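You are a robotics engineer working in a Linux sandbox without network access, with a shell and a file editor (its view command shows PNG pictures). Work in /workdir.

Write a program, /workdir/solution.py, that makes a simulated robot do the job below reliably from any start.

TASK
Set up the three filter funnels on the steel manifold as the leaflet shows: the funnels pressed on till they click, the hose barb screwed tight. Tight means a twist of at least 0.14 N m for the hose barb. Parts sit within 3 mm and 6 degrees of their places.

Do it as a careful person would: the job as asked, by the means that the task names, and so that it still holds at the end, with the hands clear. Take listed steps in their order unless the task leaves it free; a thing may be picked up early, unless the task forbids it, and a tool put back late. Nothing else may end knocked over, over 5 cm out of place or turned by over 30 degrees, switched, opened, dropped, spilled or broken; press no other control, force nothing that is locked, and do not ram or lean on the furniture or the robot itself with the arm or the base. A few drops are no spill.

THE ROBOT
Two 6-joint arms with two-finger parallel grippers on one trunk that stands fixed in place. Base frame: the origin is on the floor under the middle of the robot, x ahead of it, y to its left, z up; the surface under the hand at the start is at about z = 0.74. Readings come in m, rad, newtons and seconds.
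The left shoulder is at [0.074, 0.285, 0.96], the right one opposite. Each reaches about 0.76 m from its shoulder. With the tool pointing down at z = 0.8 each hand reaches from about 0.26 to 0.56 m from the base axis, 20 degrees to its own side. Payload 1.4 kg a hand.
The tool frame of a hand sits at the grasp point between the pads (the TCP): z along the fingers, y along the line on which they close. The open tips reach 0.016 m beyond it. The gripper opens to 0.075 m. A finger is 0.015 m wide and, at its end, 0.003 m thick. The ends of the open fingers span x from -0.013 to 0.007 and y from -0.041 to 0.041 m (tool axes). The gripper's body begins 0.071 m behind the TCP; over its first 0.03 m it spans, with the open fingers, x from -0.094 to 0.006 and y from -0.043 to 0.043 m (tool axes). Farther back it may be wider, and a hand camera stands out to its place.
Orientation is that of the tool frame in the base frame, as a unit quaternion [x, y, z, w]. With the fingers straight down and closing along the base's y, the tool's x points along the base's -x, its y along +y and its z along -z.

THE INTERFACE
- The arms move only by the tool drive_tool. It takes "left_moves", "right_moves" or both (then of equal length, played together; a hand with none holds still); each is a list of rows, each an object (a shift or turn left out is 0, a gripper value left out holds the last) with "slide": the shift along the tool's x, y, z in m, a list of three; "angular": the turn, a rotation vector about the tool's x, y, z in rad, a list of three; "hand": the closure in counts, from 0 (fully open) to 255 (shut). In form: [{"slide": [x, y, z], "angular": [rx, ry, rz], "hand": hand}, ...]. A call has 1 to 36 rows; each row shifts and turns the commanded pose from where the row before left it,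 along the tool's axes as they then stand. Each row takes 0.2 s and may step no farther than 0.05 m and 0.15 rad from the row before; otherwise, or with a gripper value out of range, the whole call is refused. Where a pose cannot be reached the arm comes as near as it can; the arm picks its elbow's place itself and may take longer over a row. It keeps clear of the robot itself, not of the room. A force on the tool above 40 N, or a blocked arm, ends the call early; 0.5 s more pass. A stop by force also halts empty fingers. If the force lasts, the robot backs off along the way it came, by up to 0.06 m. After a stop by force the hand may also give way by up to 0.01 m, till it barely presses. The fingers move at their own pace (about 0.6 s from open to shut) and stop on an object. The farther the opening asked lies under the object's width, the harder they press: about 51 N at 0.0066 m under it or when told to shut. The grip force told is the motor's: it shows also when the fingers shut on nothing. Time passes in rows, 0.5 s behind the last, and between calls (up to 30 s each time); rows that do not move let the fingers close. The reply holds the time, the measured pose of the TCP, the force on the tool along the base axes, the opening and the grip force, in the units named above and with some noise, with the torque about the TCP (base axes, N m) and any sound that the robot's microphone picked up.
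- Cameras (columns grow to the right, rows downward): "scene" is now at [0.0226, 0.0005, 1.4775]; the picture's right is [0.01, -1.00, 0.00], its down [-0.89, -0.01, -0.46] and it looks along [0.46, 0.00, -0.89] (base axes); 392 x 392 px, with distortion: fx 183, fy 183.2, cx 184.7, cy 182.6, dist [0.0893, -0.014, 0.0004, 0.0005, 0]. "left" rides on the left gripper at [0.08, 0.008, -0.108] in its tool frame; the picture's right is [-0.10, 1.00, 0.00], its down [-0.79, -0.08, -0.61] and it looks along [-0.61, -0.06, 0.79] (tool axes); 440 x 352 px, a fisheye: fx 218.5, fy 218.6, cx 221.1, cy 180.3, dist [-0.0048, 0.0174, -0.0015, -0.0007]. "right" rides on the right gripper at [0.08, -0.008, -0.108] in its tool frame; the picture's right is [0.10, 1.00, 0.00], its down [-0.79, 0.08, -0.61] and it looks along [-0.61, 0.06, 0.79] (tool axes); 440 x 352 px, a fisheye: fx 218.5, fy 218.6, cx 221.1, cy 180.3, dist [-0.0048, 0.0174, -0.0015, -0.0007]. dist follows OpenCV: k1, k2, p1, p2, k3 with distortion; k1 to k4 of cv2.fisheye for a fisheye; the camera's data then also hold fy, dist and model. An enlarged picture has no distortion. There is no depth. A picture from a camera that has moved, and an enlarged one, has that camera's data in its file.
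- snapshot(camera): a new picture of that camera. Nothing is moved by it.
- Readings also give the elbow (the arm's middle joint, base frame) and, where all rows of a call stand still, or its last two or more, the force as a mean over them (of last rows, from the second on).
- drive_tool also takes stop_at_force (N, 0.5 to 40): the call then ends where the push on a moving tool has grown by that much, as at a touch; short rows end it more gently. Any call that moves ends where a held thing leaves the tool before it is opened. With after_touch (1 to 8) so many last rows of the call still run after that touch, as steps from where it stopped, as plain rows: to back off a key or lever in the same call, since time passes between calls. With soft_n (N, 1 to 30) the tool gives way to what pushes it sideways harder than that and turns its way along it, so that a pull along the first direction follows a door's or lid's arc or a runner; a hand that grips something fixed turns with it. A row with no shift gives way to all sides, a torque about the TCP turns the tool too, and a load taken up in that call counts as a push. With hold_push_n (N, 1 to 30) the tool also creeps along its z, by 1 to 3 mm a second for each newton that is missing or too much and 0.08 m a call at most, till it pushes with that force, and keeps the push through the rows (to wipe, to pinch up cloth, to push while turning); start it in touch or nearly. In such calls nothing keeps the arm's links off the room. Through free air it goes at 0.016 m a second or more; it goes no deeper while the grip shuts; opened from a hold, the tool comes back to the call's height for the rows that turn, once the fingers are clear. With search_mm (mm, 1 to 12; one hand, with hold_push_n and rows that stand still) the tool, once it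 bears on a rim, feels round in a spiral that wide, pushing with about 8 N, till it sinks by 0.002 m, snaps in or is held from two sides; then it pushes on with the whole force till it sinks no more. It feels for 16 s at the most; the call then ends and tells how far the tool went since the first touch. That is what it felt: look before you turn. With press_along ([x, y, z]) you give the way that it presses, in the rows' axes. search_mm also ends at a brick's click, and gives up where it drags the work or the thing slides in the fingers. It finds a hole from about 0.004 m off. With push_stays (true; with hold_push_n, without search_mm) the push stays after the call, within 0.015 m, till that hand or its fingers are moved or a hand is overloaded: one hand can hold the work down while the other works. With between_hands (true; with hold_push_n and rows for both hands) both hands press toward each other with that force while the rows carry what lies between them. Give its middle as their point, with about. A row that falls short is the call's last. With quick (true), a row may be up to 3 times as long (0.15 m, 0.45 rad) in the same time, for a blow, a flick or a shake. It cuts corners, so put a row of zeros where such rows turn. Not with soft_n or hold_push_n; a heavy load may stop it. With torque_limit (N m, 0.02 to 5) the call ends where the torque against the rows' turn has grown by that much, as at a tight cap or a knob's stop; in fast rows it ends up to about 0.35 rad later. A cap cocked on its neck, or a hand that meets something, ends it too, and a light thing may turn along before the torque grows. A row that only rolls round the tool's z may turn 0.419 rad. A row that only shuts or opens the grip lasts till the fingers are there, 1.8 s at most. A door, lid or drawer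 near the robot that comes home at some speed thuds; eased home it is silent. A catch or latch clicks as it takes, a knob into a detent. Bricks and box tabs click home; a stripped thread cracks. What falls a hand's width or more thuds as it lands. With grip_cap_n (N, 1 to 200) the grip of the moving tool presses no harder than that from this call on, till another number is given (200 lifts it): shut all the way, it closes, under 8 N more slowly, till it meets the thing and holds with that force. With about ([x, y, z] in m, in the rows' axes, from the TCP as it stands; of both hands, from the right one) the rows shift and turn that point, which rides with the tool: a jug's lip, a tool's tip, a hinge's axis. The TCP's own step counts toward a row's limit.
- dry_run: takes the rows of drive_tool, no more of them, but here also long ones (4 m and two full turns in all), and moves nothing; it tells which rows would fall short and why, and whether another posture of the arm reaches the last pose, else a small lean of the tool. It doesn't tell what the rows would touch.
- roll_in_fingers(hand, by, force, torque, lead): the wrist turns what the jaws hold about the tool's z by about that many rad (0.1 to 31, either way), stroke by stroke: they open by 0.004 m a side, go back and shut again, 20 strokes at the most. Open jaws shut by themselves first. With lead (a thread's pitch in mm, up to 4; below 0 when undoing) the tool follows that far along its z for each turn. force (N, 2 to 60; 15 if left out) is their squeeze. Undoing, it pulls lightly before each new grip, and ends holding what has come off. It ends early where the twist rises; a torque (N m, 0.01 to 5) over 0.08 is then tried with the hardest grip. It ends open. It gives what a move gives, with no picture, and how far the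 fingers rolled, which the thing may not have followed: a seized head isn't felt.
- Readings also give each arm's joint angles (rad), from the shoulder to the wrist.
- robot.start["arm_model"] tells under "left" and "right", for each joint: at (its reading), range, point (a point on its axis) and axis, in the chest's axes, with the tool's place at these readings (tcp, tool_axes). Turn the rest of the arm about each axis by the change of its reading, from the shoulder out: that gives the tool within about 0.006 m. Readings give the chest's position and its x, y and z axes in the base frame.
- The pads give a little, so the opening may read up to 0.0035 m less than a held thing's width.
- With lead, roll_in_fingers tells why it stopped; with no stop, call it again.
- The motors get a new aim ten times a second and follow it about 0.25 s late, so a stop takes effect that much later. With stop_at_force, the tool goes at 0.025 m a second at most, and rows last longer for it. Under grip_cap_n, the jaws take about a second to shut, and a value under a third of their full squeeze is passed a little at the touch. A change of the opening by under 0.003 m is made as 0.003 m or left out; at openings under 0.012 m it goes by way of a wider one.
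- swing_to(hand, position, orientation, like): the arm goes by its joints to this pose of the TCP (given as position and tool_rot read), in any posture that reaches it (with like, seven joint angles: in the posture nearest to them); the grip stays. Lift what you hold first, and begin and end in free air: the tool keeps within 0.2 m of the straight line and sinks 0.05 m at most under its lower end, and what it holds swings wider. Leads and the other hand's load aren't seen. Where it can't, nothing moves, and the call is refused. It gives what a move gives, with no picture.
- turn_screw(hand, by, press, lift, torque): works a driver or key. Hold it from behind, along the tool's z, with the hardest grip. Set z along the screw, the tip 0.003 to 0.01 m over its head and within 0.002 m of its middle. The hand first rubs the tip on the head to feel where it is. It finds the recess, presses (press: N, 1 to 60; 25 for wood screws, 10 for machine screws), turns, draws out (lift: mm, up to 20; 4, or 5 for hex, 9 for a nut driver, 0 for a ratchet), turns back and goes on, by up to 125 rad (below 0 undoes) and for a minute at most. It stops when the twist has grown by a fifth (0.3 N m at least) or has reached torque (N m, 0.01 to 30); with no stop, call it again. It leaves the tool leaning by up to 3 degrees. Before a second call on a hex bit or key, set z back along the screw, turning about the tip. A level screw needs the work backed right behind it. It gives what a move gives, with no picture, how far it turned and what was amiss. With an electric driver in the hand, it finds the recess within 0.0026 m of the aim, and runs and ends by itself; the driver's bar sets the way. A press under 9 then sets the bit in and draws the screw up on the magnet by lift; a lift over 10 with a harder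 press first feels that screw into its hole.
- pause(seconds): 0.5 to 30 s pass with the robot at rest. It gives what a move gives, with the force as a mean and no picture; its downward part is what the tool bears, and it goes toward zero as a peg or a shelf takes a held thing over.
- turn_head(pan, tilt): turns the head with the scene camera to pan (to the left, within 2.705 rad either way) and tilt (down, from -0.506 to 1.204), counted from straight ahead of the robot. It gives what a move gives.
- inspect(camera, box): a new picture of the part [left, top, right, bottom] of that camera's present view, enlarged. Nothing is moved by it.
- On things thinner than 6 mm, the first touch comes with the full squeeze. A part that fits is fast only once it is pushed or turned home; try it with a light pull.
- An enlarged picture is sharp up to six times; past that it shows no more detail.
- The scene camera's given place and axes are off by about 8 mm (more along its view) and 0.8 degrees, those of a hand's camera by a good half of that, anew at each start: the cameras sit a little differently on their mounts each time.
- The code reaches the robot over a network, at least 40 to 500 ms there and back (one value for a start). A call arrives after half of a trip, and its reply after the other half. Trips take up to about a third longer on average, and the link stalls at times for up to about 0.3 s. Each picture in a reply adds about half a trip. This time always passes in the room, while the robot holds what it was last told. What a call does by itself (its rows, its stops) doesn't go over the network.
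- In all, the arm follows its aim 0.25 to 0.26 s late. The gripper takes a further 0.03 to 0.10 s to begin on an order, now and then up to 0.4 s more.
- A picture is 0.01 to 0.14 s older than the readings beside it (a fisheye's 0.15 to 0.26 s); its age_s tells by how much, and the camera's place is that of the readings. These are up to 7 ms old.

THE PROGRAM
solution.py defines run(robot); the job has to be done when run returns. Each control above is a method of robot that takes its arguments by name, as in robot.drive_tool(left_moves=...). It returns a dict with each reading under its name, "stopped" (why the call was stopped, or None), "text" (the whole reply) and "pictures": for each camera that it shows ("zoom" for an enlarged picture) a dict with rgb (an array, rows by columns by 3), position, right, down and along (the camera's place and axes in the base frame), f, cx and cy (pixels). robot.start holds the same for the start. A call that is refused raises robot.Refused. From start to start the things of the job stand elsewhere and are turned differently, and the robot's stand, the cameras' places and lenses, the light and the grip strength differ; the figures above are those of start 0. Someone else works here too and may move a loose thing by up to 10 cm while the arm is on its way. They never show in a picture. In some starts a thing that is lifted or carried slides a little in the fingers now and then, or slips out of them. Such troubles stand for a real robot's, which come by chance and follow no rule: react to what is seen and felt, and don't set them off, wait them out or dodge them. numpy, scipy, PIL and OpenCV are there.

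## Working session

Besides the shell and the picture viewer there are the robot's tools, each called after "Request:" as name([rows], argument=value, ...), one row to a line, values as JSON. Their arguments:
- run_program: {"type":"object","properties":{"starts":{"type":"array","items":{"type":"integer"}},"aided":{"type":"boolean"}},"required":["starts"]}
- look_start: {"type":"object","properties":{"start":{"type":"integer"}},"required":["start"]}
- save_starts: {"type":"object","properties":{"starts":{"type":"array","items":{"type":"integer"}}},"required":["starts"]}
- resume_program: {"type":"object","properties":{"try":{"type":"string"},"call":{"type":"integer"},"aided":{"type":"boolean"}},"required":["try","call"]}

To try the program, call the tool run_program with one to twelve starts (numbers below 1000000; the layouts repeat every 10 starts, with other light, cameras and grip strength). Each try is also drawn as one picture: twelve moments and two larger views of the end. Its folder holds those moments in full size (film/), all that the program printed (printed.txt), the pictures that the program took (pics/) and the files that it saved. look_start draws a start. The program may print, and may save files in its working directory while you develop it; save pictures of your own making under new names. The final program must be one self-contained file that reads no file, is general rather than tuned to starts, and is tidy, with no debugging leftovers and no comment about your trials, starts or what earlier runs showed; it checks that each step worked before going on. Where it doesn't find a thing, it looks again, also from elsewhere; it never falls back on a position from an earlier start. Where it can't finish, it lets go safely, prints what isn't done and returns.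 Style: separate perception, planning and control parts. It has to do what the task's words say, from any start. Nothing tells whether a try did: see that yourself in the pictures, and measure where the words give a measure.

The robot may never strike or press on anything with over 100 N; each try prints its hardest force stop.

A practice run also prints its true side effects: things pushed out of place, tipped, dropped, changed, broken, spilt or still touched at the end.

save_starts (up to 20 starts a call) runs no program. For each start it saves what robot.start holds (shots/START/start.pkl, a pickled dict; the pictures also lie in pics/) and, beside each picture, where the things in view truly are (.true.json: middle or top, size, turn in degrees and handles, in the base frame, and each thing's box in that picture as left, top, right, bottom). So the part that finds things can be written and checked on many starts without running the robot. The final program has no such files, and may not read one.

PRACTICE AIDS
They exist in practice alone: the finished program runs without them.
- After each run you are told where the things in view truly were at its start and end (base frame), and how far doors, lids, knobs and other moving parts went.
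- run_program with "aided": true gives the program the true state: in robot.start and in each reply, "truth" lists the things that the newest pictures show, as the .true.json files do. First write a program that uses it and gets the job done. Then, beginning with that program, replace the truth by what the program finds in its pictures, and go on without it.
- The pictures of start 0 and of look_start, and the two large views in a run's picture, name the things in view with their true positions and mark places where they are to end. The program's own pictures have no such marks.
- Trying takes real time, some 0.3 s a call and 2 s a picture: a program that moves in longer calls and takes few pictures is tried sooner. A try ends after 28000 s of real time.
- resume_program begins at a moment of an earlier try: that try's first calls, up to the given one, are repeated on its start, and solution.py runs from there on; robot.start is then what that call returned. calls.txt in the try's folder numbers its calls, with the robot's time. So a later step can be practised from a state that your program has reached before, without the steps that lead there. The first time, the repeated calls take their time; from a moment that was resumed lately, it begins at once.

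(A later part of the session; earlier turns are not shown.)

```bash
cd /workdir && cat src/a_geom.py src/b_models.py
```

```text
"""Sets up three filter funnels and a hose barb on a steel manifold."""
import itertools

import cv2
import numpy as np
from scipy.spatial import ConvexHull
from scipy.spatial.transform import Rotation

# ----------------------------------------------------------------------------
# Geometry
# ----------------------------------------------------------------------------
MM = 0.001
DEG = np.pi / 180
EX, EY, UP = np.eye(3)
norm = np.linalg.norm


def unit(v):
    v = np.asarray(v, float)
    return v / (norm(v, axis=-1, keepdims=True) + 1e-12)


def rot(w):
    return cv2.Rodrigues(np.asarray(w, float))[0]


def rotvec(R):
    w = 0.5 * np.array([R[2, 1] - R[1, 2], R[0, 2] - R[2, 0], R[1, 0] - R[0, 1]])
    sin, cos = norm(w), 0.5 * (R[0, 0] + R[1, 1] + R[2, 2] - 1)
    if cos < -0.9:
        return Rotation.from_matrix(R).as_rotvec()
    return w * (np.arctan2(sin, cos) / sin if sin > 1e-9 else 1.0)


def frame(p=(0, 0, 0), R=np.eye(3)):
    T = np.eye(4)
    T[:3, :3], T[:3, 3] = R, p
    return T


def inv(T):
    return frame(-T[:3, 3] @ T[:3, :3], T[:3, :3].T)


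def carry(T, points):
    return np.asarray(points) @ T[:3, :3].T + T[:3, 3]


def twist(x):
    """The frame made by the shift x[:3] and the rotation vector x[3:]."""
    return frame(x[:3], rot(x[3:]))


def untwist(T):
    return np.concatenate([T[:3, 3], rotvec(T[:3, :3])])


def shifted(T, d):
    T = np.array(T)
    T[..., :3, 3] += d
    return T


def turned(T, w, about):
    """T turned by the rotation vector w round a point."""
    R = rot(w)
    return frame(about + R @ (T[:3, 3] - about), R @ T[:3, :3])


def swing(a, b):
    """The least rotation vector that takes direction a to direction b."""
    w = np.cross(a, b)
    if norm(w) < 1e-9:
        w = np.cross(a, EX if abs(a[0]) < 0.9 else EY)
    return unit(w) * angle(a, b)


def angle(a, b):
    return np.arctan2(norm(np.cross(a, b)), np.dot(a, b))


def axis_frame(p, axis):
    return frame(p, rot(swing(UP, axis)))


def heading(yaw):
    return np.array([np.cos(yaw), np.sin(yaw), 0.0])


def level(v):
    return np.array([v[0], v[1], 0.0])


def wrap(a):
    return (a + np.pi) % (2 * np.pi) - np.pi


def ramp(x, low, high):
    return np.clip((x - low) / (high - low), 0, 1)


def adjoint(T):
    """The matrix that takes a twist in T's own axes to a twist in the outer frame."""
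    A = np.zeros((6, 6))
    A[:3, :3] = A[3:, 3:] = T[:3, :3]
    A[:3, 3:] = np.cross(T[:3, 3], T[:3, :3].T).T
    return A


def spin(axis, angles):
    """Frames turned about one coordinate axis (0, 1 or 2), one for each angle."""
    i, j = (axis + 1) % 3, (axis + 2) % 3
    T = np.zeros(np.shape(angles) + (4, 4))
    T[..., axis, axis] = T[..., 3, 3] = 1
    T[..., i, i] = T[..., j, j] = np.cos(angles)
    T[..., j, i] = np.sin(angles)
    T[..., i, j] = -T[..., j, i]
    return T


def between(A, B, shares):
    """Frames on the straight way from A to B."""
    w = rotvec(A[:3, :3].T @ B[:3, :3])
    return np.array([frame(A[:3, 3] + s * (B - A)[:3, 3], A[:3, :3] @ rot(s * w)) for s in shares])


class Shape:
    """A body of cylinders and convex blocks, with the edges that a camera sees on it.

    It is built in mm and answers in m.
    """

    def __init__(self):
        self.cylinders, self.blocks, self.rings, self.lines = [], [], [], []
        self.skin = np.zeros((0, 3))

    def _cover(self, points):
        self.skin = np.vstack([self.skin, points])
        self.low, self.high = self.skin.min(0), self.skin.max(0)
        self.middle = (self.low + self.high) / 2
        self.reach = norm(self.skin - self.middle, axis=1).max()

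    def ring(self, z, r, at=np.eye(4)):
        self.rings.append((at, z * MM, r * MM))
        return self

    def polyline(self, points):
        self.lines += list(zip(np.array(points[:-1]) * MM, np.array(points[1:]) * MM))
        return self

    def cylinder(self, z0, z1, r, at=np.eye(4), bevel=(0, 0), ends=(True, True)):
        """Adds a cylinder along the z axis of `at`; `ends` tells which rims show as edges."""
        self.cylinders.append((at, (z0 + bevel[0]) * MM, (z1 - bevel[1]) * MM, r * MM))
        for z, cut, inward, drawn in zip((z0, z1), bevel, (1, -1), ends):
            if drawn:
                self.ring(z + inward * cut, r, at)
            if drawn and cut:
                self.ring(z, r - cut, at)
        around = spin(2, np.linspace(0, 2 * np.pi, 16 if r > 12 else 8, endpoint=False))[:, :3, 0]
        heights = np.linspace(z0, z1, 2 + int((z1 - z0) / 20))
        self._cover(carry(at, np.vstack([r * around + z * UP for z in heights]) * MM))
        return self

    def block(self, corners, spacing=20):
        """Adds the convex hull of the corners; the skin gets points along its edges."""
        corners = np.array(corners) * MM
        hull = ConvexHull(corners)
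        self.blocks.append(np.unique(hull.equations.round(7), axis=0))
        sides = {tuple(sorted(pair)) for face in hull.simplices for pair in itertools.combinations(face, 2)}
        for a, b in corners[np.array(sorted(sides))]:
            corners = np.vstack([corners, np.linspace(a, b, 2 + int(norm(b - a) / (spacing * MM)))[1:-1]])
        self._cover(corners)
        return self

    def box(self, low, high, uprights=True, spacing=20):
        (x0, y0, z0), (x1, y1, z1) = low, high
        outline = [(x0, y0), (x1, y0), (x1, y1), (x0, y1)]
        self.polyline([(x, y, z1) for x, y in outline + outline[:1]])
        for x, y in outline if uprights else []:
            self.polyline([(x, y, z0), (x, y, z1)])
        return self.block(list(itertools.product(*zip(low, high))), spacing)

    def edges(self, eye, step):
        """Points and tangents on the creases and on the outline, as far as eye sees them."""
        points, tangents, lines = [], [], list(self.lines)
        for at, z, r in self.rings:
            a = np.linspace(0, 2 * np.pi, int(np.clip(2 * np.pi * r / step, 8, 90)), endpoint=False)
            c, s = np.cos(a)[:, None], np.sin(a)[:, None]
            points.append(at[:3, 3] + z * at[:3, 2] + r * (c * at[:3, 0] + s * at[:3, 1]))
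            tangents.append(c * at[:3, 1] - s * at[:3, 0])
        for at, z0, z1, r in self.cylinders:
            e = (eye - at[:3, 3]) @ at[:3, :3]
            d = max(np.hypot(e[0], e[1]), r)
            for a in np.arctan2(e[1], e[0]) + np.arccos(r / d) * np.array([-1, 1]) if d > 1.05 * r else []:
                lines.append(carry(at, r * heading(a) + np.outer([z0, z1], UP)))
        for a, b in lines:
            n = int(np.clip(norm(np.cross(b - a, unit(a + b - 2 * eye))) / step, 1, 60))
            points.append(a + (np.arange(n)[:, None] + 0.5) / n * (b - a))
            tangents.append(np.tile(unit(b - a), (n, 1)))
        points, tangents = np.vstack(points), np.vstack(tangents)
        seen = ~self.hides(eye, points, -0.15 * MM)
        return points[seen], tangents[seen]

    def hides(self, eye, points, grow):
        """Which points lie behind this body, grown by `grow`, as seen from eye."""
        hidden = np.zeros(len(points), bool)
        for at, z0, z1, r in self.cylinders:
            e = (eye - at[:3, 3]) @ at[:3, :3]
            d = (points - eye) @ at[:3, :3] + 1e-12
            a, b = d[:, 0] ** 2 + d[:, 1] ** 2, d[:, :2] @ e[:2]
            disc = b * b - a * (e[:2] @ e[:2] - (r + grow) ** 2)
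            root = np.sqrt(np.maximum(disc, 0))
            t0, t1 = (z0 - grow - e[2]) / d[:, 2], (z1 + grow - e[2]) / d[:, 2]
            enter = np.maximum((-b - root) / a, np.minimum(t0, t1))
            leave = np.minimum((-b + root) / a, np.maximum(t0, t1))
            hidden |= (disc > 0) & (np.maximum(enter, 0) < np.minimum(leave, 1))
        for planes in self.blocks:
            rate = (points - eye) @ planes[:, :3].T + 1e-12
            t = (grow - planes[:, 3] - planes[:, :3] @ eye) / rate
            hidden |= np.where(rate < 0, t, 0).max(1, initial=0) < np.where(rate > 0, t, 1).min(1, initial=1)
        return hidden

    def distance(self, points):
        """A lower bound on each point's signed distance from the body."""
        best = np.full(len(points), np.inf)
        for planes in self.blocks:
            best = np.minimum(best, (planes[:, :3] @ points.T + planes[:, 3:]).max(0))
        for at, z0, z1, r in self.cylinders:
            p = (points - at[:3, 3]) @ at[:3, :3]
            a, b = np.hypot(p[:, 0], p[:, 1]) - r, np.maximum(z0 - p[:, 2], p[:, 2] - z1)
            best = np.minimum(best, np.where(np.minimum(a, b) > 0, np.hypot(a, b), np.maximum(a, b)))
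        return best


# ----------------------------------------------------------------------------
# Models of the kit and of the robot
# ----------------------------------------------------------------------------
class Site:
    """Where the fingers may take a part: height on its axis, width there and spot on the pads.

    With the fingers along the axis, that spot stays `shy` short of the height.
    """

    def __init__(self, height, width, shy=0, pad=(0, 0, 9), cost=0.0):
        self.height, self.width, self.shy, self.pad = height * MM, width * MM, shy * MM, np.array(pad) * MM
        self.cost = cost


class Kind:
    """One sort of part. All are round; z runs from the foot up the axis."""

    def __init__(self, name, shape, paint, rests, sites, seat, depth, push):
        self.name, self.shape, self.sites = name, shape, sites
        self.height, self.radius = shape.high[2], shape.high[0]
        self.paint = paint                  # the colour of each cylinder
        self.rests = np.array(rests) * DEG  # tilts at which it can lie still
        self.seat = seat * MM               # height of its foot in the finished manifold
        self.depth = depth * MM             # how far it goes into its seat
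        self.push = push                    # newtons that bring it home


BASE = Kind("filter base",
            Shape().cylinder(0, 27, 13.45, bevel=(2, 0), ends=(True, False)).cylinder(26.8, 34.6, 27)
            .cylinder(34.6, 43, 22.7).ring(43, 5.4),
            ("dark", "blue", "blue"), (0, 62, 180), [Site(31, 54, 2), Site(12, 27, cost=1)], 43, 17, 10)
SUPPORT = Kind("filter support",
               Shape().cylinder(0, 11.7, 5, ends=(True, False)).cylinder(11.7, 19, 20),
               ("white", "white"), (0, 35, 90, 180), [Site(15.3, 40, 4.5)], 74, 12, 6)
FUNNEL = Kind("filter funnel",
              Shape().cylinder(0, 12.1, 28).cylinder(12.1, 70, 26.1, ends=(False, True)),
              ("dark", "amber"), (0, 91, 180), [Site(42, 52.2, 3, (-3, 0, 0)), Site(54, 52.2, 3, (0, 0, 7), 0.6)], 78, 15, 25)
LID = Kind("funnel lid",
           Shape().cylinder(0, 8.5, 24, ends=(False, False)).cylinder(8.5, 10, 28.5, ends=(False, True))
           .cylinder(10, 25, 8, bevel=(0, 1.5)),
           ("white", "white", "white"), (0, 18, 144, 180), [Site(19, 16, 3.5), Site(9, 57, 2, cost=1.5)], 142, 6, 6)
BARB = Kind("hose barb",
            Shape().cylinder(0, 10.1, 5, bevel=(1, 0), ends=(True, False)).cylinder(10.1, 21.9, 12.8)
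            .cylinder(21.9, 48, 4.2, ends=(False, True)),
            ("amber", "amber", "amber"), (0, 52, 90, 108), [Site(16, 26, 2)], 44, 10, 5)
STEPS = (BASE, SUPPORT, FUNNEL, LID, BARB)

TABLE_HEIGHT, BOARD_THICKNESS = 0.74, 8 * MM
CUPS, PORT = (-100 * MM, 0.0, 100 * MM), -172 * MM
HOLDERS = ((-105.1, -60), (-105.1, 40.1), (-105.1, 140.2), (-30, 325.3))


def board_shape():
    shape = Shape().box((-165, -380, -8), (165, 380, 0), uprights=False, spacing=60)
    for x, y in HOLDERS:
        shape.box((x - 12.6, y - 12.6, 0), (x + 12.6, y + 12.6, 13)).ring(13, 5.4, frame([x * MM, y * MM, 0]))
    return shape


def manifold_shape():
    shape = Shape().cylinder(-189, 160, 13, axis_frame([0, 0, 26 * MM], EY))
    for y in (-140, 145):
        shape.box((-55, y - 6.5, 0), (55, y + 6.5, 21.7))
    for y in CUPS:
        shape.cylinder(42.3, 60, 18.4, frame(y * EY)).ring(60, 14.4, frame(y * EY))
    return shape.cylinder(36, 54, 11, frame(PORT * EY), ends=(False, True)).ring(54, 5.4, frame(PORT * EY))


def finger_shape(side):
    """One finger in the tool frame, with its pad at y = 0."""
    cuts = [(15.6, -5, 3), (-11, -28, 7), (-37, -56, 17), (-50, -92, 23), (-66, -94, 23)]
    slices = [[(x, side * y, z) for x in (6.3, back) for y in (0, thick)] for z, back, thick in cuts]
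    shape = Shape()
    for a, b, spacing in zip(slices, slices[1:], (6, 14, 30, 40)):
        shape.block(a + b, spacing)
    return shape


def finger_outline(width):
    """The outline of both fingers as the hand's own camera sees it."""
    line = np.array([(6.7, 22.3, -48.1), (6.6, 9.4, -17.3), (6.3, 7.4, -11.3), (6.3, 2.6, 15.6), (5.4, 0.2, 15.6),
                     (-4.8, 0.1, 15.5), (-16.3, 0, 2.3), (-29.7, 0.9, -12.9), (-52.2, 2.5, -36.7)])
    line[:, 1] += width / MM / 2
    return Shape().polyline(line).polyline(line * (1, -1, 1)).block(np.vstack([np.zeros(3), np.eye(3)]))


FINGERS = {side: finger_shape(side) for side in (1, -1)}
PALM = (Shape().box((-94, -44, -92), (6, 44, -64), spacing=30)
        .cylinder(-200, -92, 32, frame([-44 * MM, 0, 0]))
        .box((-15, -13, -128), (75, 13, -110), spacing=30).box((68, -22, -135), (105, 22, -99)))
LIMB = Shape().cylinder(-40, 300, 55)


class Arm:
    """Kinematics of one arm. Its joints: swivel, shoulder, elbow, wrist, side tilt and roll."""

    STIFFNESS = np.array([75, 75, 75, 11, 11, 11])   # N m / rad
    LEAST_ELBOW_BEND = 0.2

    def __init__(self, model, chest):
        used = [j for j, axis in enumerate(model["axis"]) if norm(axis) > 0.5]
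        points, axes = np.array(model["point"])[used] + chest, unit(np.array(model["axis"])[used])
        tool = frame(model["tcp"] + chest, Rotation.from_matrix(np.transpose(model["tool_axes"])).as_matrix())
        wrist = points[5] + axes[5] * ((points[4] - points[5]) @ axes[5])
        self.base = level(points[0]) + points[1, 2] * UP
        self.offset = norm(points[1] - self.base)
        self.links = norm([points[2] - points[1], points[3] - points[2], wrist - points[3]], axis=1)
        self.tcp = (tool[:3, 3] - wrist) @ tool[:3, :3]
        q = self.joints(tool)
        sense = np.sign((self.screws(q)[3:].T * axes).sum(1))
        room = np.array(model["range"])[used] - np.array(model["at"])[used, None]
        self.limits = np.sort(q[:, None] + sense[:, None] * room)
        self.limits[2, 0] = self.LEAST_ELBOW_BEND

    def joints(self, T):
        """Joint angles for tool poses; beyond reach, the elbow comes out straight."""
        wrist = T[..., :3, 3] - T[..., :3, :3] @ self.tcp - self.base
        swivel = np.arctan2(wrist[..., 1], wrist[..., 0])
        R = spin(2, -swivel) @ T
        pitch = np.arctan2(R[..., 0, 2], R[..., 2, 2]) % (2 * np.pi)
        tilt, roll = np.arcsin(np.clip(-R[..., 1, 2], -1, 1)), np.arctan2(R[..., 1, 0], R[..., 1, 1])
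        upper, fore, last = self.links
        out = np.hypot(wrist[..., 0], wrist[..., 1]) - self.offset - last * np.sin(pitch)
        up = wrist[..., 2] - last * np.cos(pitch)
        elbow = np.arccos(np.clip((out ** 2 + up ** 2 - upper ** 2 - fore ** 2) / (2 * upper * fore), -1, 1))
        shoulder = np.arctan2(out, up) - np.arctan2(fore * np.sin(elbow), upper + fore * np.cos(elbow))
        return np.stack([swivel, shoulder, elbow, pitch - shoulder - elbow, tilt, roll], -1)

    def knuckles(self, q):
        """The shoulder, the elbow and the two wrist points."""
        lean = np.cumsum(q[..., 1:4], -1)
        out = self.offset + np.insert(np.cumsum(self.links * np.sin(lean), -1), 0, 0, -1)
        up = np.insert(np.cumsum(self.links * np.cos(lean), -1), 0, 0, -1)
        return self.base + np.stack([out * np.cos(q[..., :1]), out * np.sin(q[..., :1]), up], -1)

    def pose(self, q):
        T = spin(2, q[..., 0]) @ spin(1, q[..., 1:4].sum(-1)) @ spin(0, q[..., 4]) @ spin(2, q[..., 5])
        T[..., :3, 3] = self.knuckles(q)[..., 3, :] + T[..., :3, :3] @ self.tcp
        return T

    def screws(self, q):
        """The twist of the tool in the base frame per turn of each joint, as columns."""
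        across = heading(q[0] + np.pi / 2)
        side = (spin(2, q[0]) @ spin(1, q[1:4].sum()))[:3, 0]
        axes = np.array([UP, across, across, across, side, self.pose(q)[:3, 2]])
        points = np.vstack([self.base, self.knuckles(q)[[0, 1, 2, 3, 3]]])
        return np.vstack([np.cross(points, axes).T, axes.T])

    def room(self, q):
        """How far the nearest joint is from its limit."""
        return np.minimum(q - self.limits[:, 0], self.limits[:, 1] - q).min(-1)
```

```bash
cd /workdir && cat src/d_pic.py; cat dev/kin.py
```

```text
# ----------------------------------------------------------------------------
# Perception
# ----------------------------------------------------------------------------
class Picture:
    """One picture with its lens; points are given in the camera's own frame."""

    def __init__(self, data):
        self.rgb = np.ascontiguousarray(data["rgb"])
        self.size = np.array(self.rgb.shape[1::-1])
        self.f = np.array([data["f"], data.get("fy", data["f"])])
        self.centre = np.array([data["cx"], data["cy"]])
        self.model, self.dist = data.get("model"), data.get("dist")
        axes = np.array([data["right"], data["down"], data["along"]]).T
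        self.told = frame(data["position"], Rotation.from_matrix(axes).as_matrix())
        self._slopes, self._edge_maps, self.grain = None, {}, None

    def project(self, X):
        if self.model == "fisheye":
            r = np.hypot(X[..., 0], X[..., 1]) + 1e-12
            t = np.arctan2(r, X[..., 2])
            bend = np.polyval([*self.dist[3::-1], 1], np.minimum(t * t, 2.0))
            xy = X[..., :2] * (t * bend / r)[..., None]
        else:
            xy = X[..., :2] / np.maximum(X[..., 2:], 1e-4)
            if self.model:
                k1, k2, p1, p2, k3 = self.dist
                r2 = np.minimum((xy * xy).sum(-1, keepdims=True), 4.0)
                lean = np.array([p2, p1])
                xy = xy * (np.polyval([k3, k2, k1, 1], r2) + 2 * (xy @ lean)[..., None]) + r2 * lean
        return xy * self.f + self.centre

    def shows(self, u, margin=3):
        inside = ((u > margin) & (u < self.size - 1 - margin)).all(-1)
        if self.model == "fisheye":
            inside &= norm((u - self.centre) / self.f, axis=-1) < 1.0
        return inside

    def slopes(self):
        """Colour gradients (brightness and two colour differences) along columns and rows."""
        if self._slopes is None:
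            mix = np.float32([[0.3, 0.45, 0.25], [0.7, -0.7, 0], [0.35, 0.35, -0.7]])
            im = cv2.GaussianBlur(cv2.transform(self.rgb.astype(np.float32), mix), (0, 0), 0.7)
            self._slopes = [cv2.Sobel(im, -1, *d, scale=0.125) for d in ((1, 0), (0, 1))]
            power = (self._slopes[0] ** 2 + self._slopes[1] ** 2).sum(-1)[::3, ::3]
            self.grain = max(0.5, float(np.sqrt(np.percentile(power, 40))))
        return self._slopes

    def edge_peaks(self, u, normals, reach):
        """Offsets along each normal at which an edge may lie, and their merit from 0 to 1."""
        at = (u[:, None] + np.arange(-reach - 1, reach + 2)[:, None] * normals[:, None]).astype(np.float32)
        gx, gy = (cv2.remap(g, at, None, cv2.INTER_LINEAR) for g in self.slopes())
        nx, ny = normals[:, :1, None], normals[:, 1:, None]
        across, along = norm(gx * nx + gy * ny, axis=-1), norm(gy * nx - gx * ny, axis=-1)
        before, mid, after = across[:, :-2], across[:, 1:-1], across[:, 2:]
        peak = (mid > before) & (mid >= after)
        fine = peak * 0.5 * (after - before) / np.maximum(2 * mid - before - after, 1e-6)
        return np.arange(-reach, reach + 1) + fine, peak * self._merit(mid, along[:, 1:-1])

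    def _merit(self, across, along):
        clean = np.maximum(across - 1.5 * along - 0.7 * self.grain, 0)
        return clean / (clean + 1.5 * self.grain + 1)

    def edge_maps(self, shrink):
        """Edge merit for each of eight directions, at a reduced size."""
        if shrink not in self._edge_maps:
            gx, gy = self.slopes()
            xx, xy, yy = (np.einsum("ijk,ijk->ij", a, b) for a, b in ((gx, gx), (gx, gy), (gy, gy)))
            turns = [(float(np.cos(a)), float(np.sin(a))) for a in np.arange(8) * np.pi / 8]
            power = [np.sqrt(np.abs(xx * c * c + xy * 2 * c * s + yy * s * s)) for c, s in turns]
            maps = [self._merit(power[k], power[k - 4]) for k in range(8)]
            maps = [cv2.GaussianBlur(m, (0, 0), 0.8 * shrink)[::shrink, ::shrink] for m in maps]
            self._edge_maps[shrink] = np.minimum(np.array(maps) * (0.7 + 0.3 * shrink), 0.8)
        return self._edge_maps[shrink]


def direction_bins(normals):
    return np.round(np.arctan2(normals[:, 1], normals[:, 0]) * 8 / np.pi).astype(int) % 8


def slide_template(maps, layers, u, reach):
    """The sum of maps[layer] over the points u, for every shift of up to `reach` pixels."""
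    total = np.zeros((2 * reach + 1, 2 * reach + 1), np.float32)
    corner = np.round(u).astype(int) - reach
    start, stop = np.maximum(corner, 0), np.minimum(corner + len(total), maps.shape[:0:-1])
    table = np.column_stack([layers, start, stop, start - corner, stop - corner])[(stop > start).all(1)]
    for layer, x0, y0, x1, y1, a0, b0, a1, b1 in table.tolist():
        total[b0:b1, a0:a1] += maps[layer, y0:y1, x0:x1]
    return total


class Belief:
    """A Kalman filter over the poses of things and cameras and the errors of the arms."""

    def __init__(self):
        self.members, self.cov = [], np.zeros((0, 0))

    def enrol(self, member, sigma):
        span = slice(len(self.cov), len(self.cov) + len(sigma))
        self.members.append(member)
        self.cov = np.pad(self.cov, (0, len(sigma)))
        self.loosen(span, sigma)
        return span

    def loosen(self, span, sigma, keep=1.0, axes=None):
        """Keeps a share of what is known of these unknowns and adds new doubt along the axes."""
        self.cov[span] *= np.reshape(keep, (-1, 1))
        self.cov[:, span] *= keep
        doubt = np.diag(sigma) if axes is None else axes * sigma
        self.cov[span, span] += doubt @ doubt.T

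    def update(self, B, spread, z, information):
        """Takes in the best fit z of B @ error, whose prior covariance was `spread`."""
        gain = self.cov @ B.T
        step = gain @ np.linalg.solve(spread, z)
        self.cov = self.cov - gain @ information @ np.linalg.solve(np.eye(len(z)) + spread @ information, gain.T)
        self.cov = (self.cov + self.cov.T) / 2
        for member in self.members:
            member.correct(step[member.span])


def doubt(mm, degrees):
    """Standard deviations of a pose."""
    return np.concatenate([np.broadcast_to(mm, 3) * MM, np.broadcast_to(degrees, 3) * DEG])


class Body:
    """Something with an uncertain pose, which may ride on another body or on a tool."""

    def __init__(self, belief, local, sigma, parent=None, shape=None):
        self.belief, self.local, self.parent, self.shape = belief, local, parent, shape
        self.span = belief.enrol(self, sigma)

    @property
    def pose(self):
        return self.local if self.parent is None else self.parent.pose @ self.local

    @property
    def middle(self):
        return carry(self.pose, self.shape.middle)

    def correct(self, step):
        self.local = self.local @ twist(step)

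    def screws(self):
        """Its twist in the base frame per unit of each unknown of the belief."""
        J = np.zeros((6, len(self.belief.cov))) if self.parent is None else self.parent.screws()
        J[:, self.span] += adjoint(self.pose)
        return J

    def loosen(self, sigma, axes=None, keep=1.0):
        """Adds doubt along the axes of a frame: by default the base's, at the body's middle."""
        axes = frame(self.middle) if axes is None else axes
        self.belief.loosen(self.span, sigma, keep, adjoint(inv(self.pose) @ axes))

    def put(self, pose, sigma, parent=None, axes=None):
        self.parent, self.local = parent, pose if parent is None else inv(parent.pose) @ pose
        self.loosen(sigma, axes, keep=0.0)


class Part(Body):
    """A part of the kit: lost, loose, held or seated."""

    def __init__(self, belief, kind):
        super().__init__(belief, np.eye(4), doubt(1, 1), shape=kind.shape)
        self.kind, self.state = kind, "lost"


class Tool:
    """Where a gripper truly is: its reading, corrected by what the cameras taught about the arm."""

    PLAY = np.array([0.1, 0.04, 0.05, 0.1, 0.15, 0.2]) * DEG
    BACKLASH = np.array([0.13, 0, 0, 0, 0.05, 0.1]) * DEG
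    USUAL = np.array([0, 0.5, 1.2, 1.1, 0, 0])

    def __init__(self, belief, arm, told, width):
        self.belief, self.arm, self.width = belief, arm, width
        self.q, self.base, self.slack = arm.joints(told), np.eye(4), np.zeros(6)
        self.weights = np.concatenate([np.zeros(18), np.array([1.2, 0.5, 0.8, -0.22]) * DEG])
        offsets, gains, sags = [0.5, 1.5, 1.5, 3, 1.5, 2.5], [0.15, 0.3, 0.3, 0.3, 0.3, 0.15], [0.8, 0.3, 0.3, 0.12]
        self.span = belief.enrol(self, np.concatenate([self.PLAY, np.array(offsets + gains + sags) * DEG,
                                                       doubt((12, 6, 8), (0.3, 0.7, 0.5))]))
        self._refresh()
        B = (adjoint(inv(self.pose)) @ self.screws())[:3]
        belief.update(B, B @ belief.cov @ B.T, np.zeros(3), np.eye(3) / (7 * MM) ** 2)

    def _terms(self, q):
        """Joint errors per unit of each weight: play, offsets, gains and sag under gravity."""
        terms = np.zeros(q.shape + (22,))
        j, hand_out = np.arange(6), np.sin(q[..., 1:4].sum(-1))
        terms[..., j, j] = terms[..., j, j + 6] = 1
        terms[..., j, j + 12] = q - self.USUAL
        terms[..., 2, 18] = np.sin(q[..., 1] + q[..., 2]) - 0.9
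        terms[..., 2, 19] = terms[..., 3, 20] = hand_out
        terms[..., 4, 21] = np.tanh(q[..., 4] / 0.06)
        return terms

    def poses(self, q):
        """True poses at joint readings q."""
        return self.base @ self.arm.pose(q + self._terms(q) @ self.weights + self.slack)

    def joints(self, poses):
        """Joint readings at which the tool truly has these poses."""
        q = true = self.arm.joints(inv(self.base) @ poses)
        for _ in range(2):
            q = true - self._terms(q) @ self.weights - self.slack
        return q

    def _refresh(self):
        self.pose = self.poses(self.q)

    def follow(self, q):
        """The joints have moved on to q, so the play in them has settled anew."""
        keep = np.exp(-np.abs(q - self.q) / 0.05)
        self.belief.loosen(slice(self.span.start, self.span.start + 6), self.PLAY * np.sqrt(1 - keep ** 2), keep)
        self.weights[:6] *= keep
        self.slack = np.clip(self.slack - 0.5 * (q - self.q), -self.BACKLASH, self.BACKLASH)
        self.q = q
        self._refresh()

    def correct(self, step):
        self.weights = self.weights + step[:22]
        self.base = self.base @ frame(self.arm.base) @ twist(step[22:]) @ frame(-self.arm.base)
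        self._refresh()

    def screws(self):
        J, terms = np.zeros((6, len(self.belief.cov))), self._terms(self.q)
        joints = adjoint(self.base) @ self.arm.screws(self.q + terms @ self.weights)
        J[:, self.span] = np.hstack([joints @ terms, adjoint(self.base @ frame(self.arm.base))])
        return J

    def solids(self, limbs=True):
        """Shapes and poses of the gripper and, if asked, of the arm."""
        solids = [(shape, self.pose @ frame(side * self.width / 2 * EY)) for side, shape in FINGERS.items()]
        points = self.arm.knuckles(self.q) if limbs else []
        return solids + [(PALM, self.pose)] + [(LIMB, axis_frame(a, b - a)) for a, b in zip(points[:2], points[1:])]


class Sighting:
    """The edges of one body as a picture should show them; z is a twist of the body."""

    def __init__(self, picture, camera, shape, pose, screens=(), spacing=5):
        self.picture, self.relative = picture, inv(camera) @ pose
        eye = camera[:3, 3]
        step = spacing * max(0.1, norm(carry(pose, shape.middle) - eye)) / picture.f[0]
        points, tangents = shape.edges(carry(inv(pose), eye), step)
        ahead = carry(self.relative, points)
        seen = picture.shows(picture.project(ahead)) & (ahead[:, 2] > 0.03)
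        for screen, at in screens:
            if seen.any():
                back = inv(at)
                seen[seen] = ~screen.hides(carry(back, eye), carry(back @ pose, points[seen]), -0.15 * MM)
        self.points, self.tangents, self.share = points[seen], tangents[seen], seen.mean()

    def project(self, z=np.zeros(6)):
        """Pixels and normals of the edge points."""
        T = self.relative @ twist(z)
        u = self.picture.project(carry(T, self.points))
        along = unit(self.picture.project(carry(T, self.points + 1e-4 * self.tangents)) - u)
        return u, along[:, ::-1] * (-1, 1)

    def flow(self, z=np.zeros(6)):
        """How the pixels move with z."""
        T = self.relative @ twist(z)
        X = carry(T, self.points)
        g = (self.picture.project(X[:, None] + 1e-6 * T[:3, :3].T) - self.picture.project(X)[:, None]) / 1e-6
        g = g.transpose(0, 2, 1)
        return np.concatenate([g, np.cross(self.points[:, None], g)], -1)


class EdgeFit:
    """Finds the twists, given their prior covariance, that lay sightings on a picture's edges."""

    WEIGHT = 0.15   # neighbouring edge points err together, so each counts for less than one

    def __init__(self, sightings, spread):
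        self.sightings, self.spread, self.picture = sightings, spread, sightings[0].picture
        self.prior = np.linalg.inv(spread)
        fits = [self._refine(z) for z in self._starts()]
        self.score, self.z, self.information, self.merits = max(fits, key=lambda fit: fit[0])
        self.quality = float(np.mean(self.merits > 0.12))

    def _linearise(self, z):
        twists = z.reshape(-1, 6)
        u, normals = (np.vstack(a) for a in zip(*[s.project(t) for s, t in zip(self.sightings, twists)]))
        flow, row = np.zeros((len(u), 2, len(z))), 0
        for k, (s, t) in enumerate(zip(self.sightings, twists)):
            flow[row:row + len(s.points), :, 6 * k:6 * k + 6] = s.flow(t)
            row += len(s.points)
        return u, normals, flow

    def _starts(self):
        """Rough fits: samples of the prior, each slid over the picture to where it fits best."""
        zero = np.zeros(len(self.spread))
        u, normals, flow = self._linearise(zero)
        drift = flow.mean(0)
        shifts = drift @ self.spread @ drift.T + 1e-6 * np.eye(2)
        gain = self.spread @ drift.T @ np.linalg.inv(shifts)
        samples = np.random.default_rng(0).standard_normal((400, len(zero))) @ np.linalg.cholesky(self.spread).T
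        samples = np.vstack([zero, 1.2 * (samples - samples @ drift.T @ gain.T)])
        few = slice(None, None, 1 + len(u) // 160)
        bends = samples @ np.einsum("nij,ni->nj", flow[few], normals[few]).T
        reach = min(3.5 * np.sqrt(np.linalg.eigvalsh(shifts)[1]) + 1, 150)
        shrink = 1 if reach < 15 else 2 if reach < 50 else 3
        grid = np.arange(-int(reach / shrink), int(reach / shrink) + 1) * shrink
        grid = np.stack(np.meshgrid(grid, grid), -1)
        unlikely = np.einsum("abi,ij,abj->ab", grid, np.linalg.inv(shifts + np.eye(2)), grid)
        found, apart = [], np.full(len(samples), np.inf)
        while len(found) < 60 and apart.max() > 1.2 * shrink:
            k = np.argmax(apart > max(1.2 * shrink, np.median(apart))) if found else 0
            apart = np.minimum(apart, np.sqrt(np.mean((bends - bends[k]) ** 2, 1)))
            fit = slide_template(self.picture.edge_maps(shrink), direction_bins(normals[few]),
                                 (u + flow @ samples[k])[few] / shrink, len(grid) // 2)
            fit = fit / len(u[few]) - 0.004 * (unlikely + min(samples[k] @ self.prior @ samples[k], 6))
            best = np.unravel_index(fit.argmax(), fit.shape)
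            found.append((fit[best], samples[k] + gain @ grid[best]))
        return [z for _, z in sorted(found, key=lambda f: -f[0])[:3]] + [zero]

    def _refine(self, z):
        for reach, widths in ((7, (3, 2.5, 2)), (5, (2, 1.5, 1.2)), (3, (1, 0.8, 0.8))):
            u, normals, flow = self._linearise(z)
            A, rows, z0 = np.einsum("nij,ni->nj", flow, normals), np.arange(len(u)), z
            offsets, merits = self.picture.edge_peaks(u, normals, reach)
            for width in np.repeat(widths, 2):
                near = merits * np.exp(-0.5 * ((offsets - (A @ (z - z0))[:, None]) / width) ** 2)
                chosen = near.argmax(1)
                weighted = A.T * (near[rows, chosen] * self.WEIGHT / min(width, 1.5) ** 2)
                information = weighted @ A
                z = np.linalg.solve(information + self.prior, weighted @ (offsets[rows, chosen] + A @ z0))
        merits = near[rows, chosen]
        return np.sqrt(merits).sum() - z @ self.prior @ z, z, information, merits
import time, pickle
import numpy as np, cv2
from scipy.spatial.transform import Rotation as Rot

def unit(v):
    v = np.asarray(v, float)
    return v / np.linalg.norm(v)

def rot(v):
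    return cv2.Rodrigues(np.asarray(v, float))[0]

def rotvec(R):
    return Rot.from_matrix(R).as_rotvec()

class Chain:
    J = [0, 1, 3, 4, 5, 6]
    def __init__(self, model, chest):
        self.q0 = np.array(model['at'])[self.J]
        self.lim = np.array(model['range'])[self.J]
        self.pts = np.array(model['point'])[self.J] + chest
        self.axes = np.array([unit(model['axis'][j]) for j in self.J])
        self.tcp = np.array(model['tcp']) + chest
        self.R0 = Rot.from_matrix(np.array(model['tool_axes']).T).as_matrix()
    def fk(self, q, full=False):
        R, t = np.eye(3), np.zeros(3)
        P, A = np.empty((6, 3)), np.empty((6, 3))
        for j in range(6):
            P[j], A[j] = R @ self.pts[j] + t, R @ self.axes[j]
            R = R @ rot(self.axes[j] * (q[j] - self.q0[j]))
            t = P[j] - R @ self.pts[j]
        p = R @ self.tcp + t
        return (p, R @ self.R0, P, A) if full else (p, R @ self.R0)
    def ik(self, p, R, q, n=40):
        q = np.array(q, float)
        for _ in range(n):
            pc, Rc, P, A = self.fk(q, True)
            e = np.r_[p - pc, 0.2 * rotvec(R @ Rc.T)]
            if np.abs(e).max() < 1e-5: break
            Jm = np.vstack([np.cross(A, pc - P).T, 0.2 * A.T])
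            d = np.linalg.solve(Jm.T @ Jm + 1e-5 * np.eye(6), Jm.T @ e)
            q = np.clip(q + d * min(1, 0.5 / np.abs(d).max()), self.lim[:, 0], self.lim[:, 1])
        return q, np.linalg.norm(e)

DOWN = np.diag([-1., 1., -1.])
def tool(yaw=0, pitch=0, roll=0):
    """degrees; pitch>0: fingers point away from the camera side"""
    return rot([0, 0, np.radians(yaw)]) @ rot([0, -np.radians(pitch), 0]) @ rot([np.radians(roll), 0, 0]) @ DOWN

LOG = []
class H:
    def __init__(self, robot, side):
        self.robot, self.side = robot, side
        self.r = robot.start
        if 'arm_model' in robot.start:
            self.chain = Chain(robot.start['arm_model'][side], np.array([0, 0, 0.96]))
        self.cp, self.cR = self.p, self.R
    p = property(lambda s: np.array(s.r[s.side + '_position']))
    R = property(lambda s: Rot.from_quat(s.r[s.side + '_tool_rot']).as_matrix())
    q = property(lambda s: np.array(s.r[s.side + '_joint angles'])[Chain.J])
    def call(self, rows, tag='', **kw):
        t = time.time()
        self.r = self.robot.drive_tool(**{self.side + '_moves': rows}, **kw)
        self.note(tag, time.time() - t)
        return self.r
    def note(self, tag, dt=0):
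        s = self.side
        LOG.append(dict({k: v for k, v in self.r.items() if k != 'pictures'}, tag=tag, side=s, cp=self.cp, cR=self.cR))
        print(tag, s[0], 't%.1f' % self.r['time'], 'dt%.1f' % dt, self.p, 'err', np.round((self.p - self.cp) * 1000, 1), np.round(np.degrees(rotvec(self.R @ self.cR.T)), 1),
              'F', self.r[s + '_ft_force'], 'w', self.r[s + '_width'], self.r['stopped'] or '')
    def rows(self, p, R, step=0.04, turn=0.14):
        w = rotvec(self.cR.T @ R)
        n = max(1, int(np.ceil(max(np.linalg.norm(p - self.cp) / step, np.linalg.norm(w) / turn))))
        return [dict(slide=((self.cR @ rot(w * i / n)).T @ (p - self.cp) / n).tolist(), angular=(w / n).tolist()) for i in range(n)]
    def go(self, p, R=None, tag='', hand=None, step=0.04, still=0, **kw):
        p = np.array(p, float); R = self.cR if R is None else R
        rows = self.rows(p, R, step) + [{} for _ in range(still)]
        if hand is not None: rows[0]['hand'] = hand
        self.cp, self.cR = p, R
        while len(rows) > 36:
            self.call(rows[:36], tag, **kw); rows = rows[36:]
        return self.call(rows, tag, **kw)
def dump():
    pickle.dump(LOG, open('log.pkl', 'wb'))

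def cam_R(p):
    return Rot.from_matrix(np.array([p['right'], p['down'], p['along']]).T).as_matrix()
def proj_cam(p, X):
    x, y = X[..., 0] / X[..., 2], X[..., 1] / X[..., 2]
    m = p.get('model')
    if m == 'fisheye':
        r = np.hypot(X[..., 0], X[..., 1]) + 1e-12; t = np.arctan2(r, X[..., 2]); k = p['dist']
        s = t * (1 + k[0]*t**2 + k[1]*t**4 + k[2]*t**6 + k[3]*t**8) / r
        x, y = X[..., 0] * s, X[..., 1] * s
    elif m == 'radial':
        k = p['dist']; r2 = x*x + y*y; s = 1 + k[0]*r2 + k[1]*r2**2 + k[4]*r2**3
        x, y = x*s + 2*k[2]*x*y + k[3]*(r2 + 2*x*x), y*s + k[2]*(r2 + 2*y*y) + 2*k[3]*x*y
    return np.stack([p['f'] * x + p['cx'], p.get('fy', p['f']) * y + p['cy']], -1)
def proj(p, X):
    return proj_cam(p, (np.asarray(X) - p['position']) @ cam_R(p))
PICS = []
def shoot(h, cam=None, at=None, size=0.1, tag=''):
    robot = h.robot; cam = cam or h.side
    if at is None:
        r = robot.snapshot(camera=cam); pic = r['pictures'][cam]
    else:
        p0 = dict(robot.start['pictures'][cam])
        X = np.asarray(at, float)
        if cam != 'scene':
            R0 = Rot.from_quat(robot.start[cam + '_tool_rot']).as_matrix()
            X = R0 @ (h.R.T @ (X - h.p)) + robot.start[cam + '_position']
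        u = proj(p0, X); w = size / 2 * p0['f'] / np.linalg.norm(X - p0['position'])
        Hh, W = p0['rgb'].shape[:2]
        r = robot.inspect(camera=cam, box=[max(0, int(u[0]-w)), max(0, int(u[1]-w)), min(W, int(u[0]+w)), min(Hh, int(u[1]+w))]); pic = r['pictures']['zoom']
    PICS.append(dict(pic, cam=cam, tag=tag, truth=r.get('truth'), r={k: v for k, v in h.r.items() if k != 'pictures'}))
    return r
def dump():
    pickle.dump(dict(log=LOG, pics=PICS), open('log.pkl', 'wb'))
```

View /workdir/start0/pics/000_scene.png

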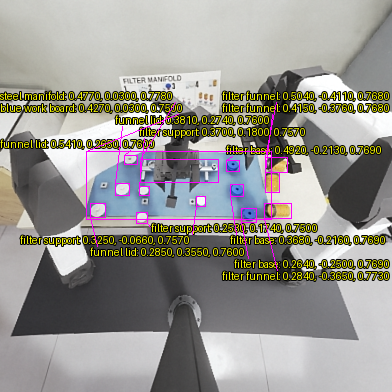

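```bash
cd /workdir && ls runs runs/007_start0 runs/007_start0/pics tmp && cat dev/e5.py && cat mont.py && python3 -c "
import pickle
d=pickle.load(open('runs/007_start0/log.pkl','rb'))
s=d['log'][0]
print(s.keys())
for t in s['truth']: print(t)
print(s['arm_model'])
"
```

```text
runs:
002_start1
003_start4
004_start4
005_start4
006_start3
006_start4
006_start9
007_start0
007_start1
007_start2
007_start3
007_start4
007_start5
007_start6
007_start7
007_start8
007_start9
008_start4

runs/007_start0:
calls.txt
film
film.png
log.pkl
pics
printed.txt
solution.py

runs/007_start0/pics:
000_left.json
000_left.png
000_right.json
000_right.png
000_scene.json
000_scene.png
002_zoom.json
002_zoom.png
004_zoom.json
004_zoom.png
007_zoom.json
007_zoom.png
011_zoom.json
011_zoom.png
013_zoom.json
013_zoom.png
015_zoom.json
015_zoom.png
018_scene.json
018_scene.png
019_zoom.json
019_zoom.png
020_zoom.json
020_zoom.png
021_zoom.json
021_zoom.png
022_zoom.json
022_zoom.png
023_zoom.json
023_zoom.png
024_zoom.json
024_zoom.png
025_zoom.json
025_zoom.png
026_zoom.json
026_zoom.png
027_zoom.json
027_zoom.png
028_zoom.json
028_zoom.png

tmp:
Cs.pkl
G.pkl
G2.pkl
a.png
arm.pkl
b.png
def run(robot):
    np.set_printoptions(suppress=True,precision=2,linewidth=200)
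    R = H(robot, 'right')
    def note(self,tag,dt=0):
        q=self.chain.ik(self.p,self.R,self.q)[0]; qc=self.chain.ik(self.cp,self.cR,q)[0]; p,_,P,A=self.chain.fk(q,True)
        F=np.array(self.r.get('right_mean force',self.r['right_ft_force'])); tau=np.cross(A,p-P)@F+A@np.array(self.r['right_moment'])
        print(tag,'t',self.r['time'],self.p*1000,'F',F,'lag',np.round((qc-q)*1e3),'tau',tau,self.r['stopped'] or '', [l for l in self.r['text'].split('\n') if not l.startswith(('left','right_','right j','chest','head','time'))])
    H.note=note
    for pitch in (0,35):
        R.go([0.385,-0.04,0.85],tool(20,pitch),'up',hand=255)
        R.go([0.385,-0.04,0.775],None,'near',still=3)
        for z in (0.76,0.755,0.745,0.735,0.72):
            R.go([0.385,-0.04,z],None,str(z),still=3,step=0.004)
            if R.r['stopped'] or abs(R.r['right_ft_force'][2])>24: break
        R.go([0.385,-0.04,0.78],None,'back',still=3)
        R.go([0.385,-0.04,0.768],None,'near',still=3)
        for f in (10,25):
            R.call([{}]*15,'push%d'%f,hold_push_n=f,press_along=(R.cR.T@[0,0,-1]).tolist(),push_stays=True)
        R.call([{}]*3,'still')
        R.go([0.385,-0.04,0.85],None,'back',still=3)
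        R.cp,R.cR=R.p,R.R
import sys, cv2, numpy as np
def mont(files, out, cols=3, scale=1.0, label=True):
    ims=[cv2.imread(f) if isinstance(f,str) else f for f in files]
    ims=[cv2.resize(i,None,fx=scale,fy=scale,interpolation=cv2.INTER_CUBIC if scale>=1 else cv2.INTER_AREA) for i in ims]
    h=max(i.shape[0] for i in ims); w=max(i.shape[1] for i in ims)
    rows=(len(ims)+cols-1)//cols
    M=np.zeros((rows*h,cols*w,3),np.uint8)
    for k,i in enumerate(ims):
        M[k//cols*h:k//cols*h+i.shape[0],k%cols*w:k%cols*w+i.shape[1]]=i
        if label and isinstance(files[k],str):
            cv2.putText(M,files[k].split('/')[-1][:-4],(k%cols*w+3,k//cols*h+12),0,0.4,(0,0,255),1)
    cv2.imwrite(out,M)
if __name__=='__main__':
    mont(sys.argv[4:],sys.argv[1],int(sys.argv[2]),float(sys.argv[3]))
dict_keys(['stopped', 'text', 'time', 'left_position', 'left_tool_rot', 'left_ft_force', 'left_moment', 'left_width', 'left_gripper_force', 'left_joint angles', 'left_elbow', 'right_position', 'right_tool_rot', 'right_ft_force', 'right_moment', 'right_width', 'right_gripper_force', 'right_joint angles', 'right_elbow', 'chest position', 'chest axes', 'head pan, tilt', 'truth', 'pictures', 'arm_model'])
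{'name': 'filter base', 'centre': [0.492, -0.213, 0.769], 'size': [0.054, 0.054, 0.043], 'yaw': -90.0, 'tilt': 0, 'foot_top_z': [0.748, 0.791]}
{'name': 'filter support', 'centre': [0.253, 0.174, 0.75], 'size': [0.04, 0.04, 0.019], 'yaw': -9.0, 'tilt': 0, 'foot_top_z': [0.74, 0.759]}
{'name': 'funnel lid', 'centre': [0.541, 0.265, 0.76], 'size': [0.057, 0.057, 0.025], 'yaw': 136.0, 'tilt': 0, 'foot_top_z': [0.748, 0.773]}
{'name': 'filter base', 'centre': [0.368, -0.216, 0.769], 'size': [0.054, 0.054, 0.043], 'yaw': 66.0, 'tilt': 0, 'foot_top_z': [0.748, 0.791]}
{'name': 'filter support', 'centre': [0.325, -0.066, 0.757], 'size': [0.04, 0.04, 0.019], 'yaw': -177.0, 'tilt': 0, 'foot_top_z': [0.748, 0.767]}
{'name': 'funnel lid', 'centre': [0.285, 0.355, 0.76], 'size': [0.057, 0.057, 0.025], 'yaw': 65.0, 'tilt': 0, 'foot_top_z': [0.748, 0.773]}
{'name': 'filter base', 'centre': [0.264, -0.25, 0.769], 'size': [0.054, 0.054, 0.043], 'yaw': 64.0, 'tilt': 0, 'foot_top_z': [0.748, 0.791]}
{'name': 'filter support', 'centre': [0.37, 0.18, 0.757], 'size': [0.04, 0.04, 0.019], 'yaw': 91.0, 'tilt': 0, 'foot_top_z': [0.748, 0.767]}
{'name': 'funnel lid', 'centre': [0.381, 0.274, 0.76], 'size': [0.057, 0.057, 0.025], 'yaw': 131.0, 'tilt': 0, 'foot_top_z': [0.748, 0.773]}
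{'name': 'filter funnel', 'centre': [0.415, -0.376, 0.768], 'size': [0.056, 0.056, 0.07], 'yaw': 171.0, 'tilt': 91, 'foot_top_z': [0.739, 0.796]}
{'name': 'filter funnel', 'centre': [0.504, -0.411, 0.768], 'size': [0.056, 0.056, 0.07], 'yaw': -106.0, 'tilt': 91, 'foot_top_z': [0.739, 0.796]}
{'name': 'filter funnel', 'centre': [0.284, -0.365, 0.773], 'size': [0.056, 0.056, 0.07], 'yaw': -85.0, 'tilt': 100, 'foot_top_z': [0.739, 0.807]}
{'name': 'hose barb', 'centre': [0.465, 0.462, 0.753], 'size': [0.026, 0.026, 0.048], 'yaw': -106.0, 'tilt': 90, 'foot_top_z': [0.737, 0.768]}
{'name': 'blue work board', 'centre': [0.427, 0.03, 0.75], 'size': [0.76, 0.33, 0.021], 'yaw': -90.0, 'tilt': 0, 'foot_top_z': [0.74, 0.761]}
{'name': 'steel manifold', 'centre': [0.477, 0.03, 0.778], 'size': [0.35, 0.11, 0.06], 'yaw': -90.0, 'tilt': 0, 'foot_top_z': [0.748, 0.808]}
{'left': {'at': [0.81856, 0.39654, 0.0, 1.33046, 1.41145, 1.57446, 0.81507], 'range': [[-2.58309, 3.01942], [-1.53589, 2.05949], [0.0, 0.0], [0.03491, 3.05433], [-1.53589, 1.53589], [0.03491, 3.10669], [-2.05949, 2.05949]], 'point': [[0.06, 0.3, -0.0409], [0.0736, 0.2854, 0.0], [0.0736, 0.2854, 0.0], [0.1433, 0.2109, 0.2435], [0.315, 0.0274, 0.2647], [0.3422, -0.0016, 0.1908], [0.3154, 0.0272, 0.1554]], 'axis': [[0.0, 0.0, -1.0], [0.7302, 0.6832, 0.0], [0.0, 0.0, 0.0], [0.7302, 0.6832, 0.0], [0.7302, 0.6832, 0.0], [0.6832, -0.7302, 0.0033], [-0.0049, -0.0001, 1.0]], 'slides': [False, False, False, False, False, False, False], 'tcp': [0.272, 0.0274, 0.0242], 'tool_axes': [[-1.0, 0.0036, -0.0049], [0.0036, 1.0, 0.0001], [0.0049, 0.0001, -1.0]]}, 'right': {'at': [0.18134, 0.28676, 0.0, 1.48283, 1.3727, 1.568, 0.18256], 'range': [[-2.58309, 3.01942], [-1.53589, 2.05949], [0.0, 0.0], [0.03491, 3.05433], [-1.53589, 1.53589], [0.03491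, 3.10669], [-2.05949, 2.05949]], 'point': [[0.06, -0.3, -0.0409], [0.0797, -0.2964, 0.0], [0.0797, -0.2964, 0.0], [0.1531, -0.2829, 0.2532], [0.401, -0.2374, 0.2637], [0.4398, -0.2304, 0.1897], [0.4009, -0.2374, 0.1544]], 'axis': [[0.0, 0.0, 1.0], [-0.1804, 0.9836, 0.0], [0.0, 0.0, 0.0], [-0.1804, 0.9836, 0.0], [-0.1804, 0.9836, 0.0], [-0.9836, -0.1804, 0.0006], [-0.0011, 0.0027, -1.0]], 'slides': [False, False, False, False, False, False, False], 'tcp': [0.3568, -0.237, 0.0234], 'tool_axes': [[-1.0, 0.0012, 0.0011], [0.0012, 1.0, 0.0027], [-0.0011, 0.0027, -1.0]]}}
```

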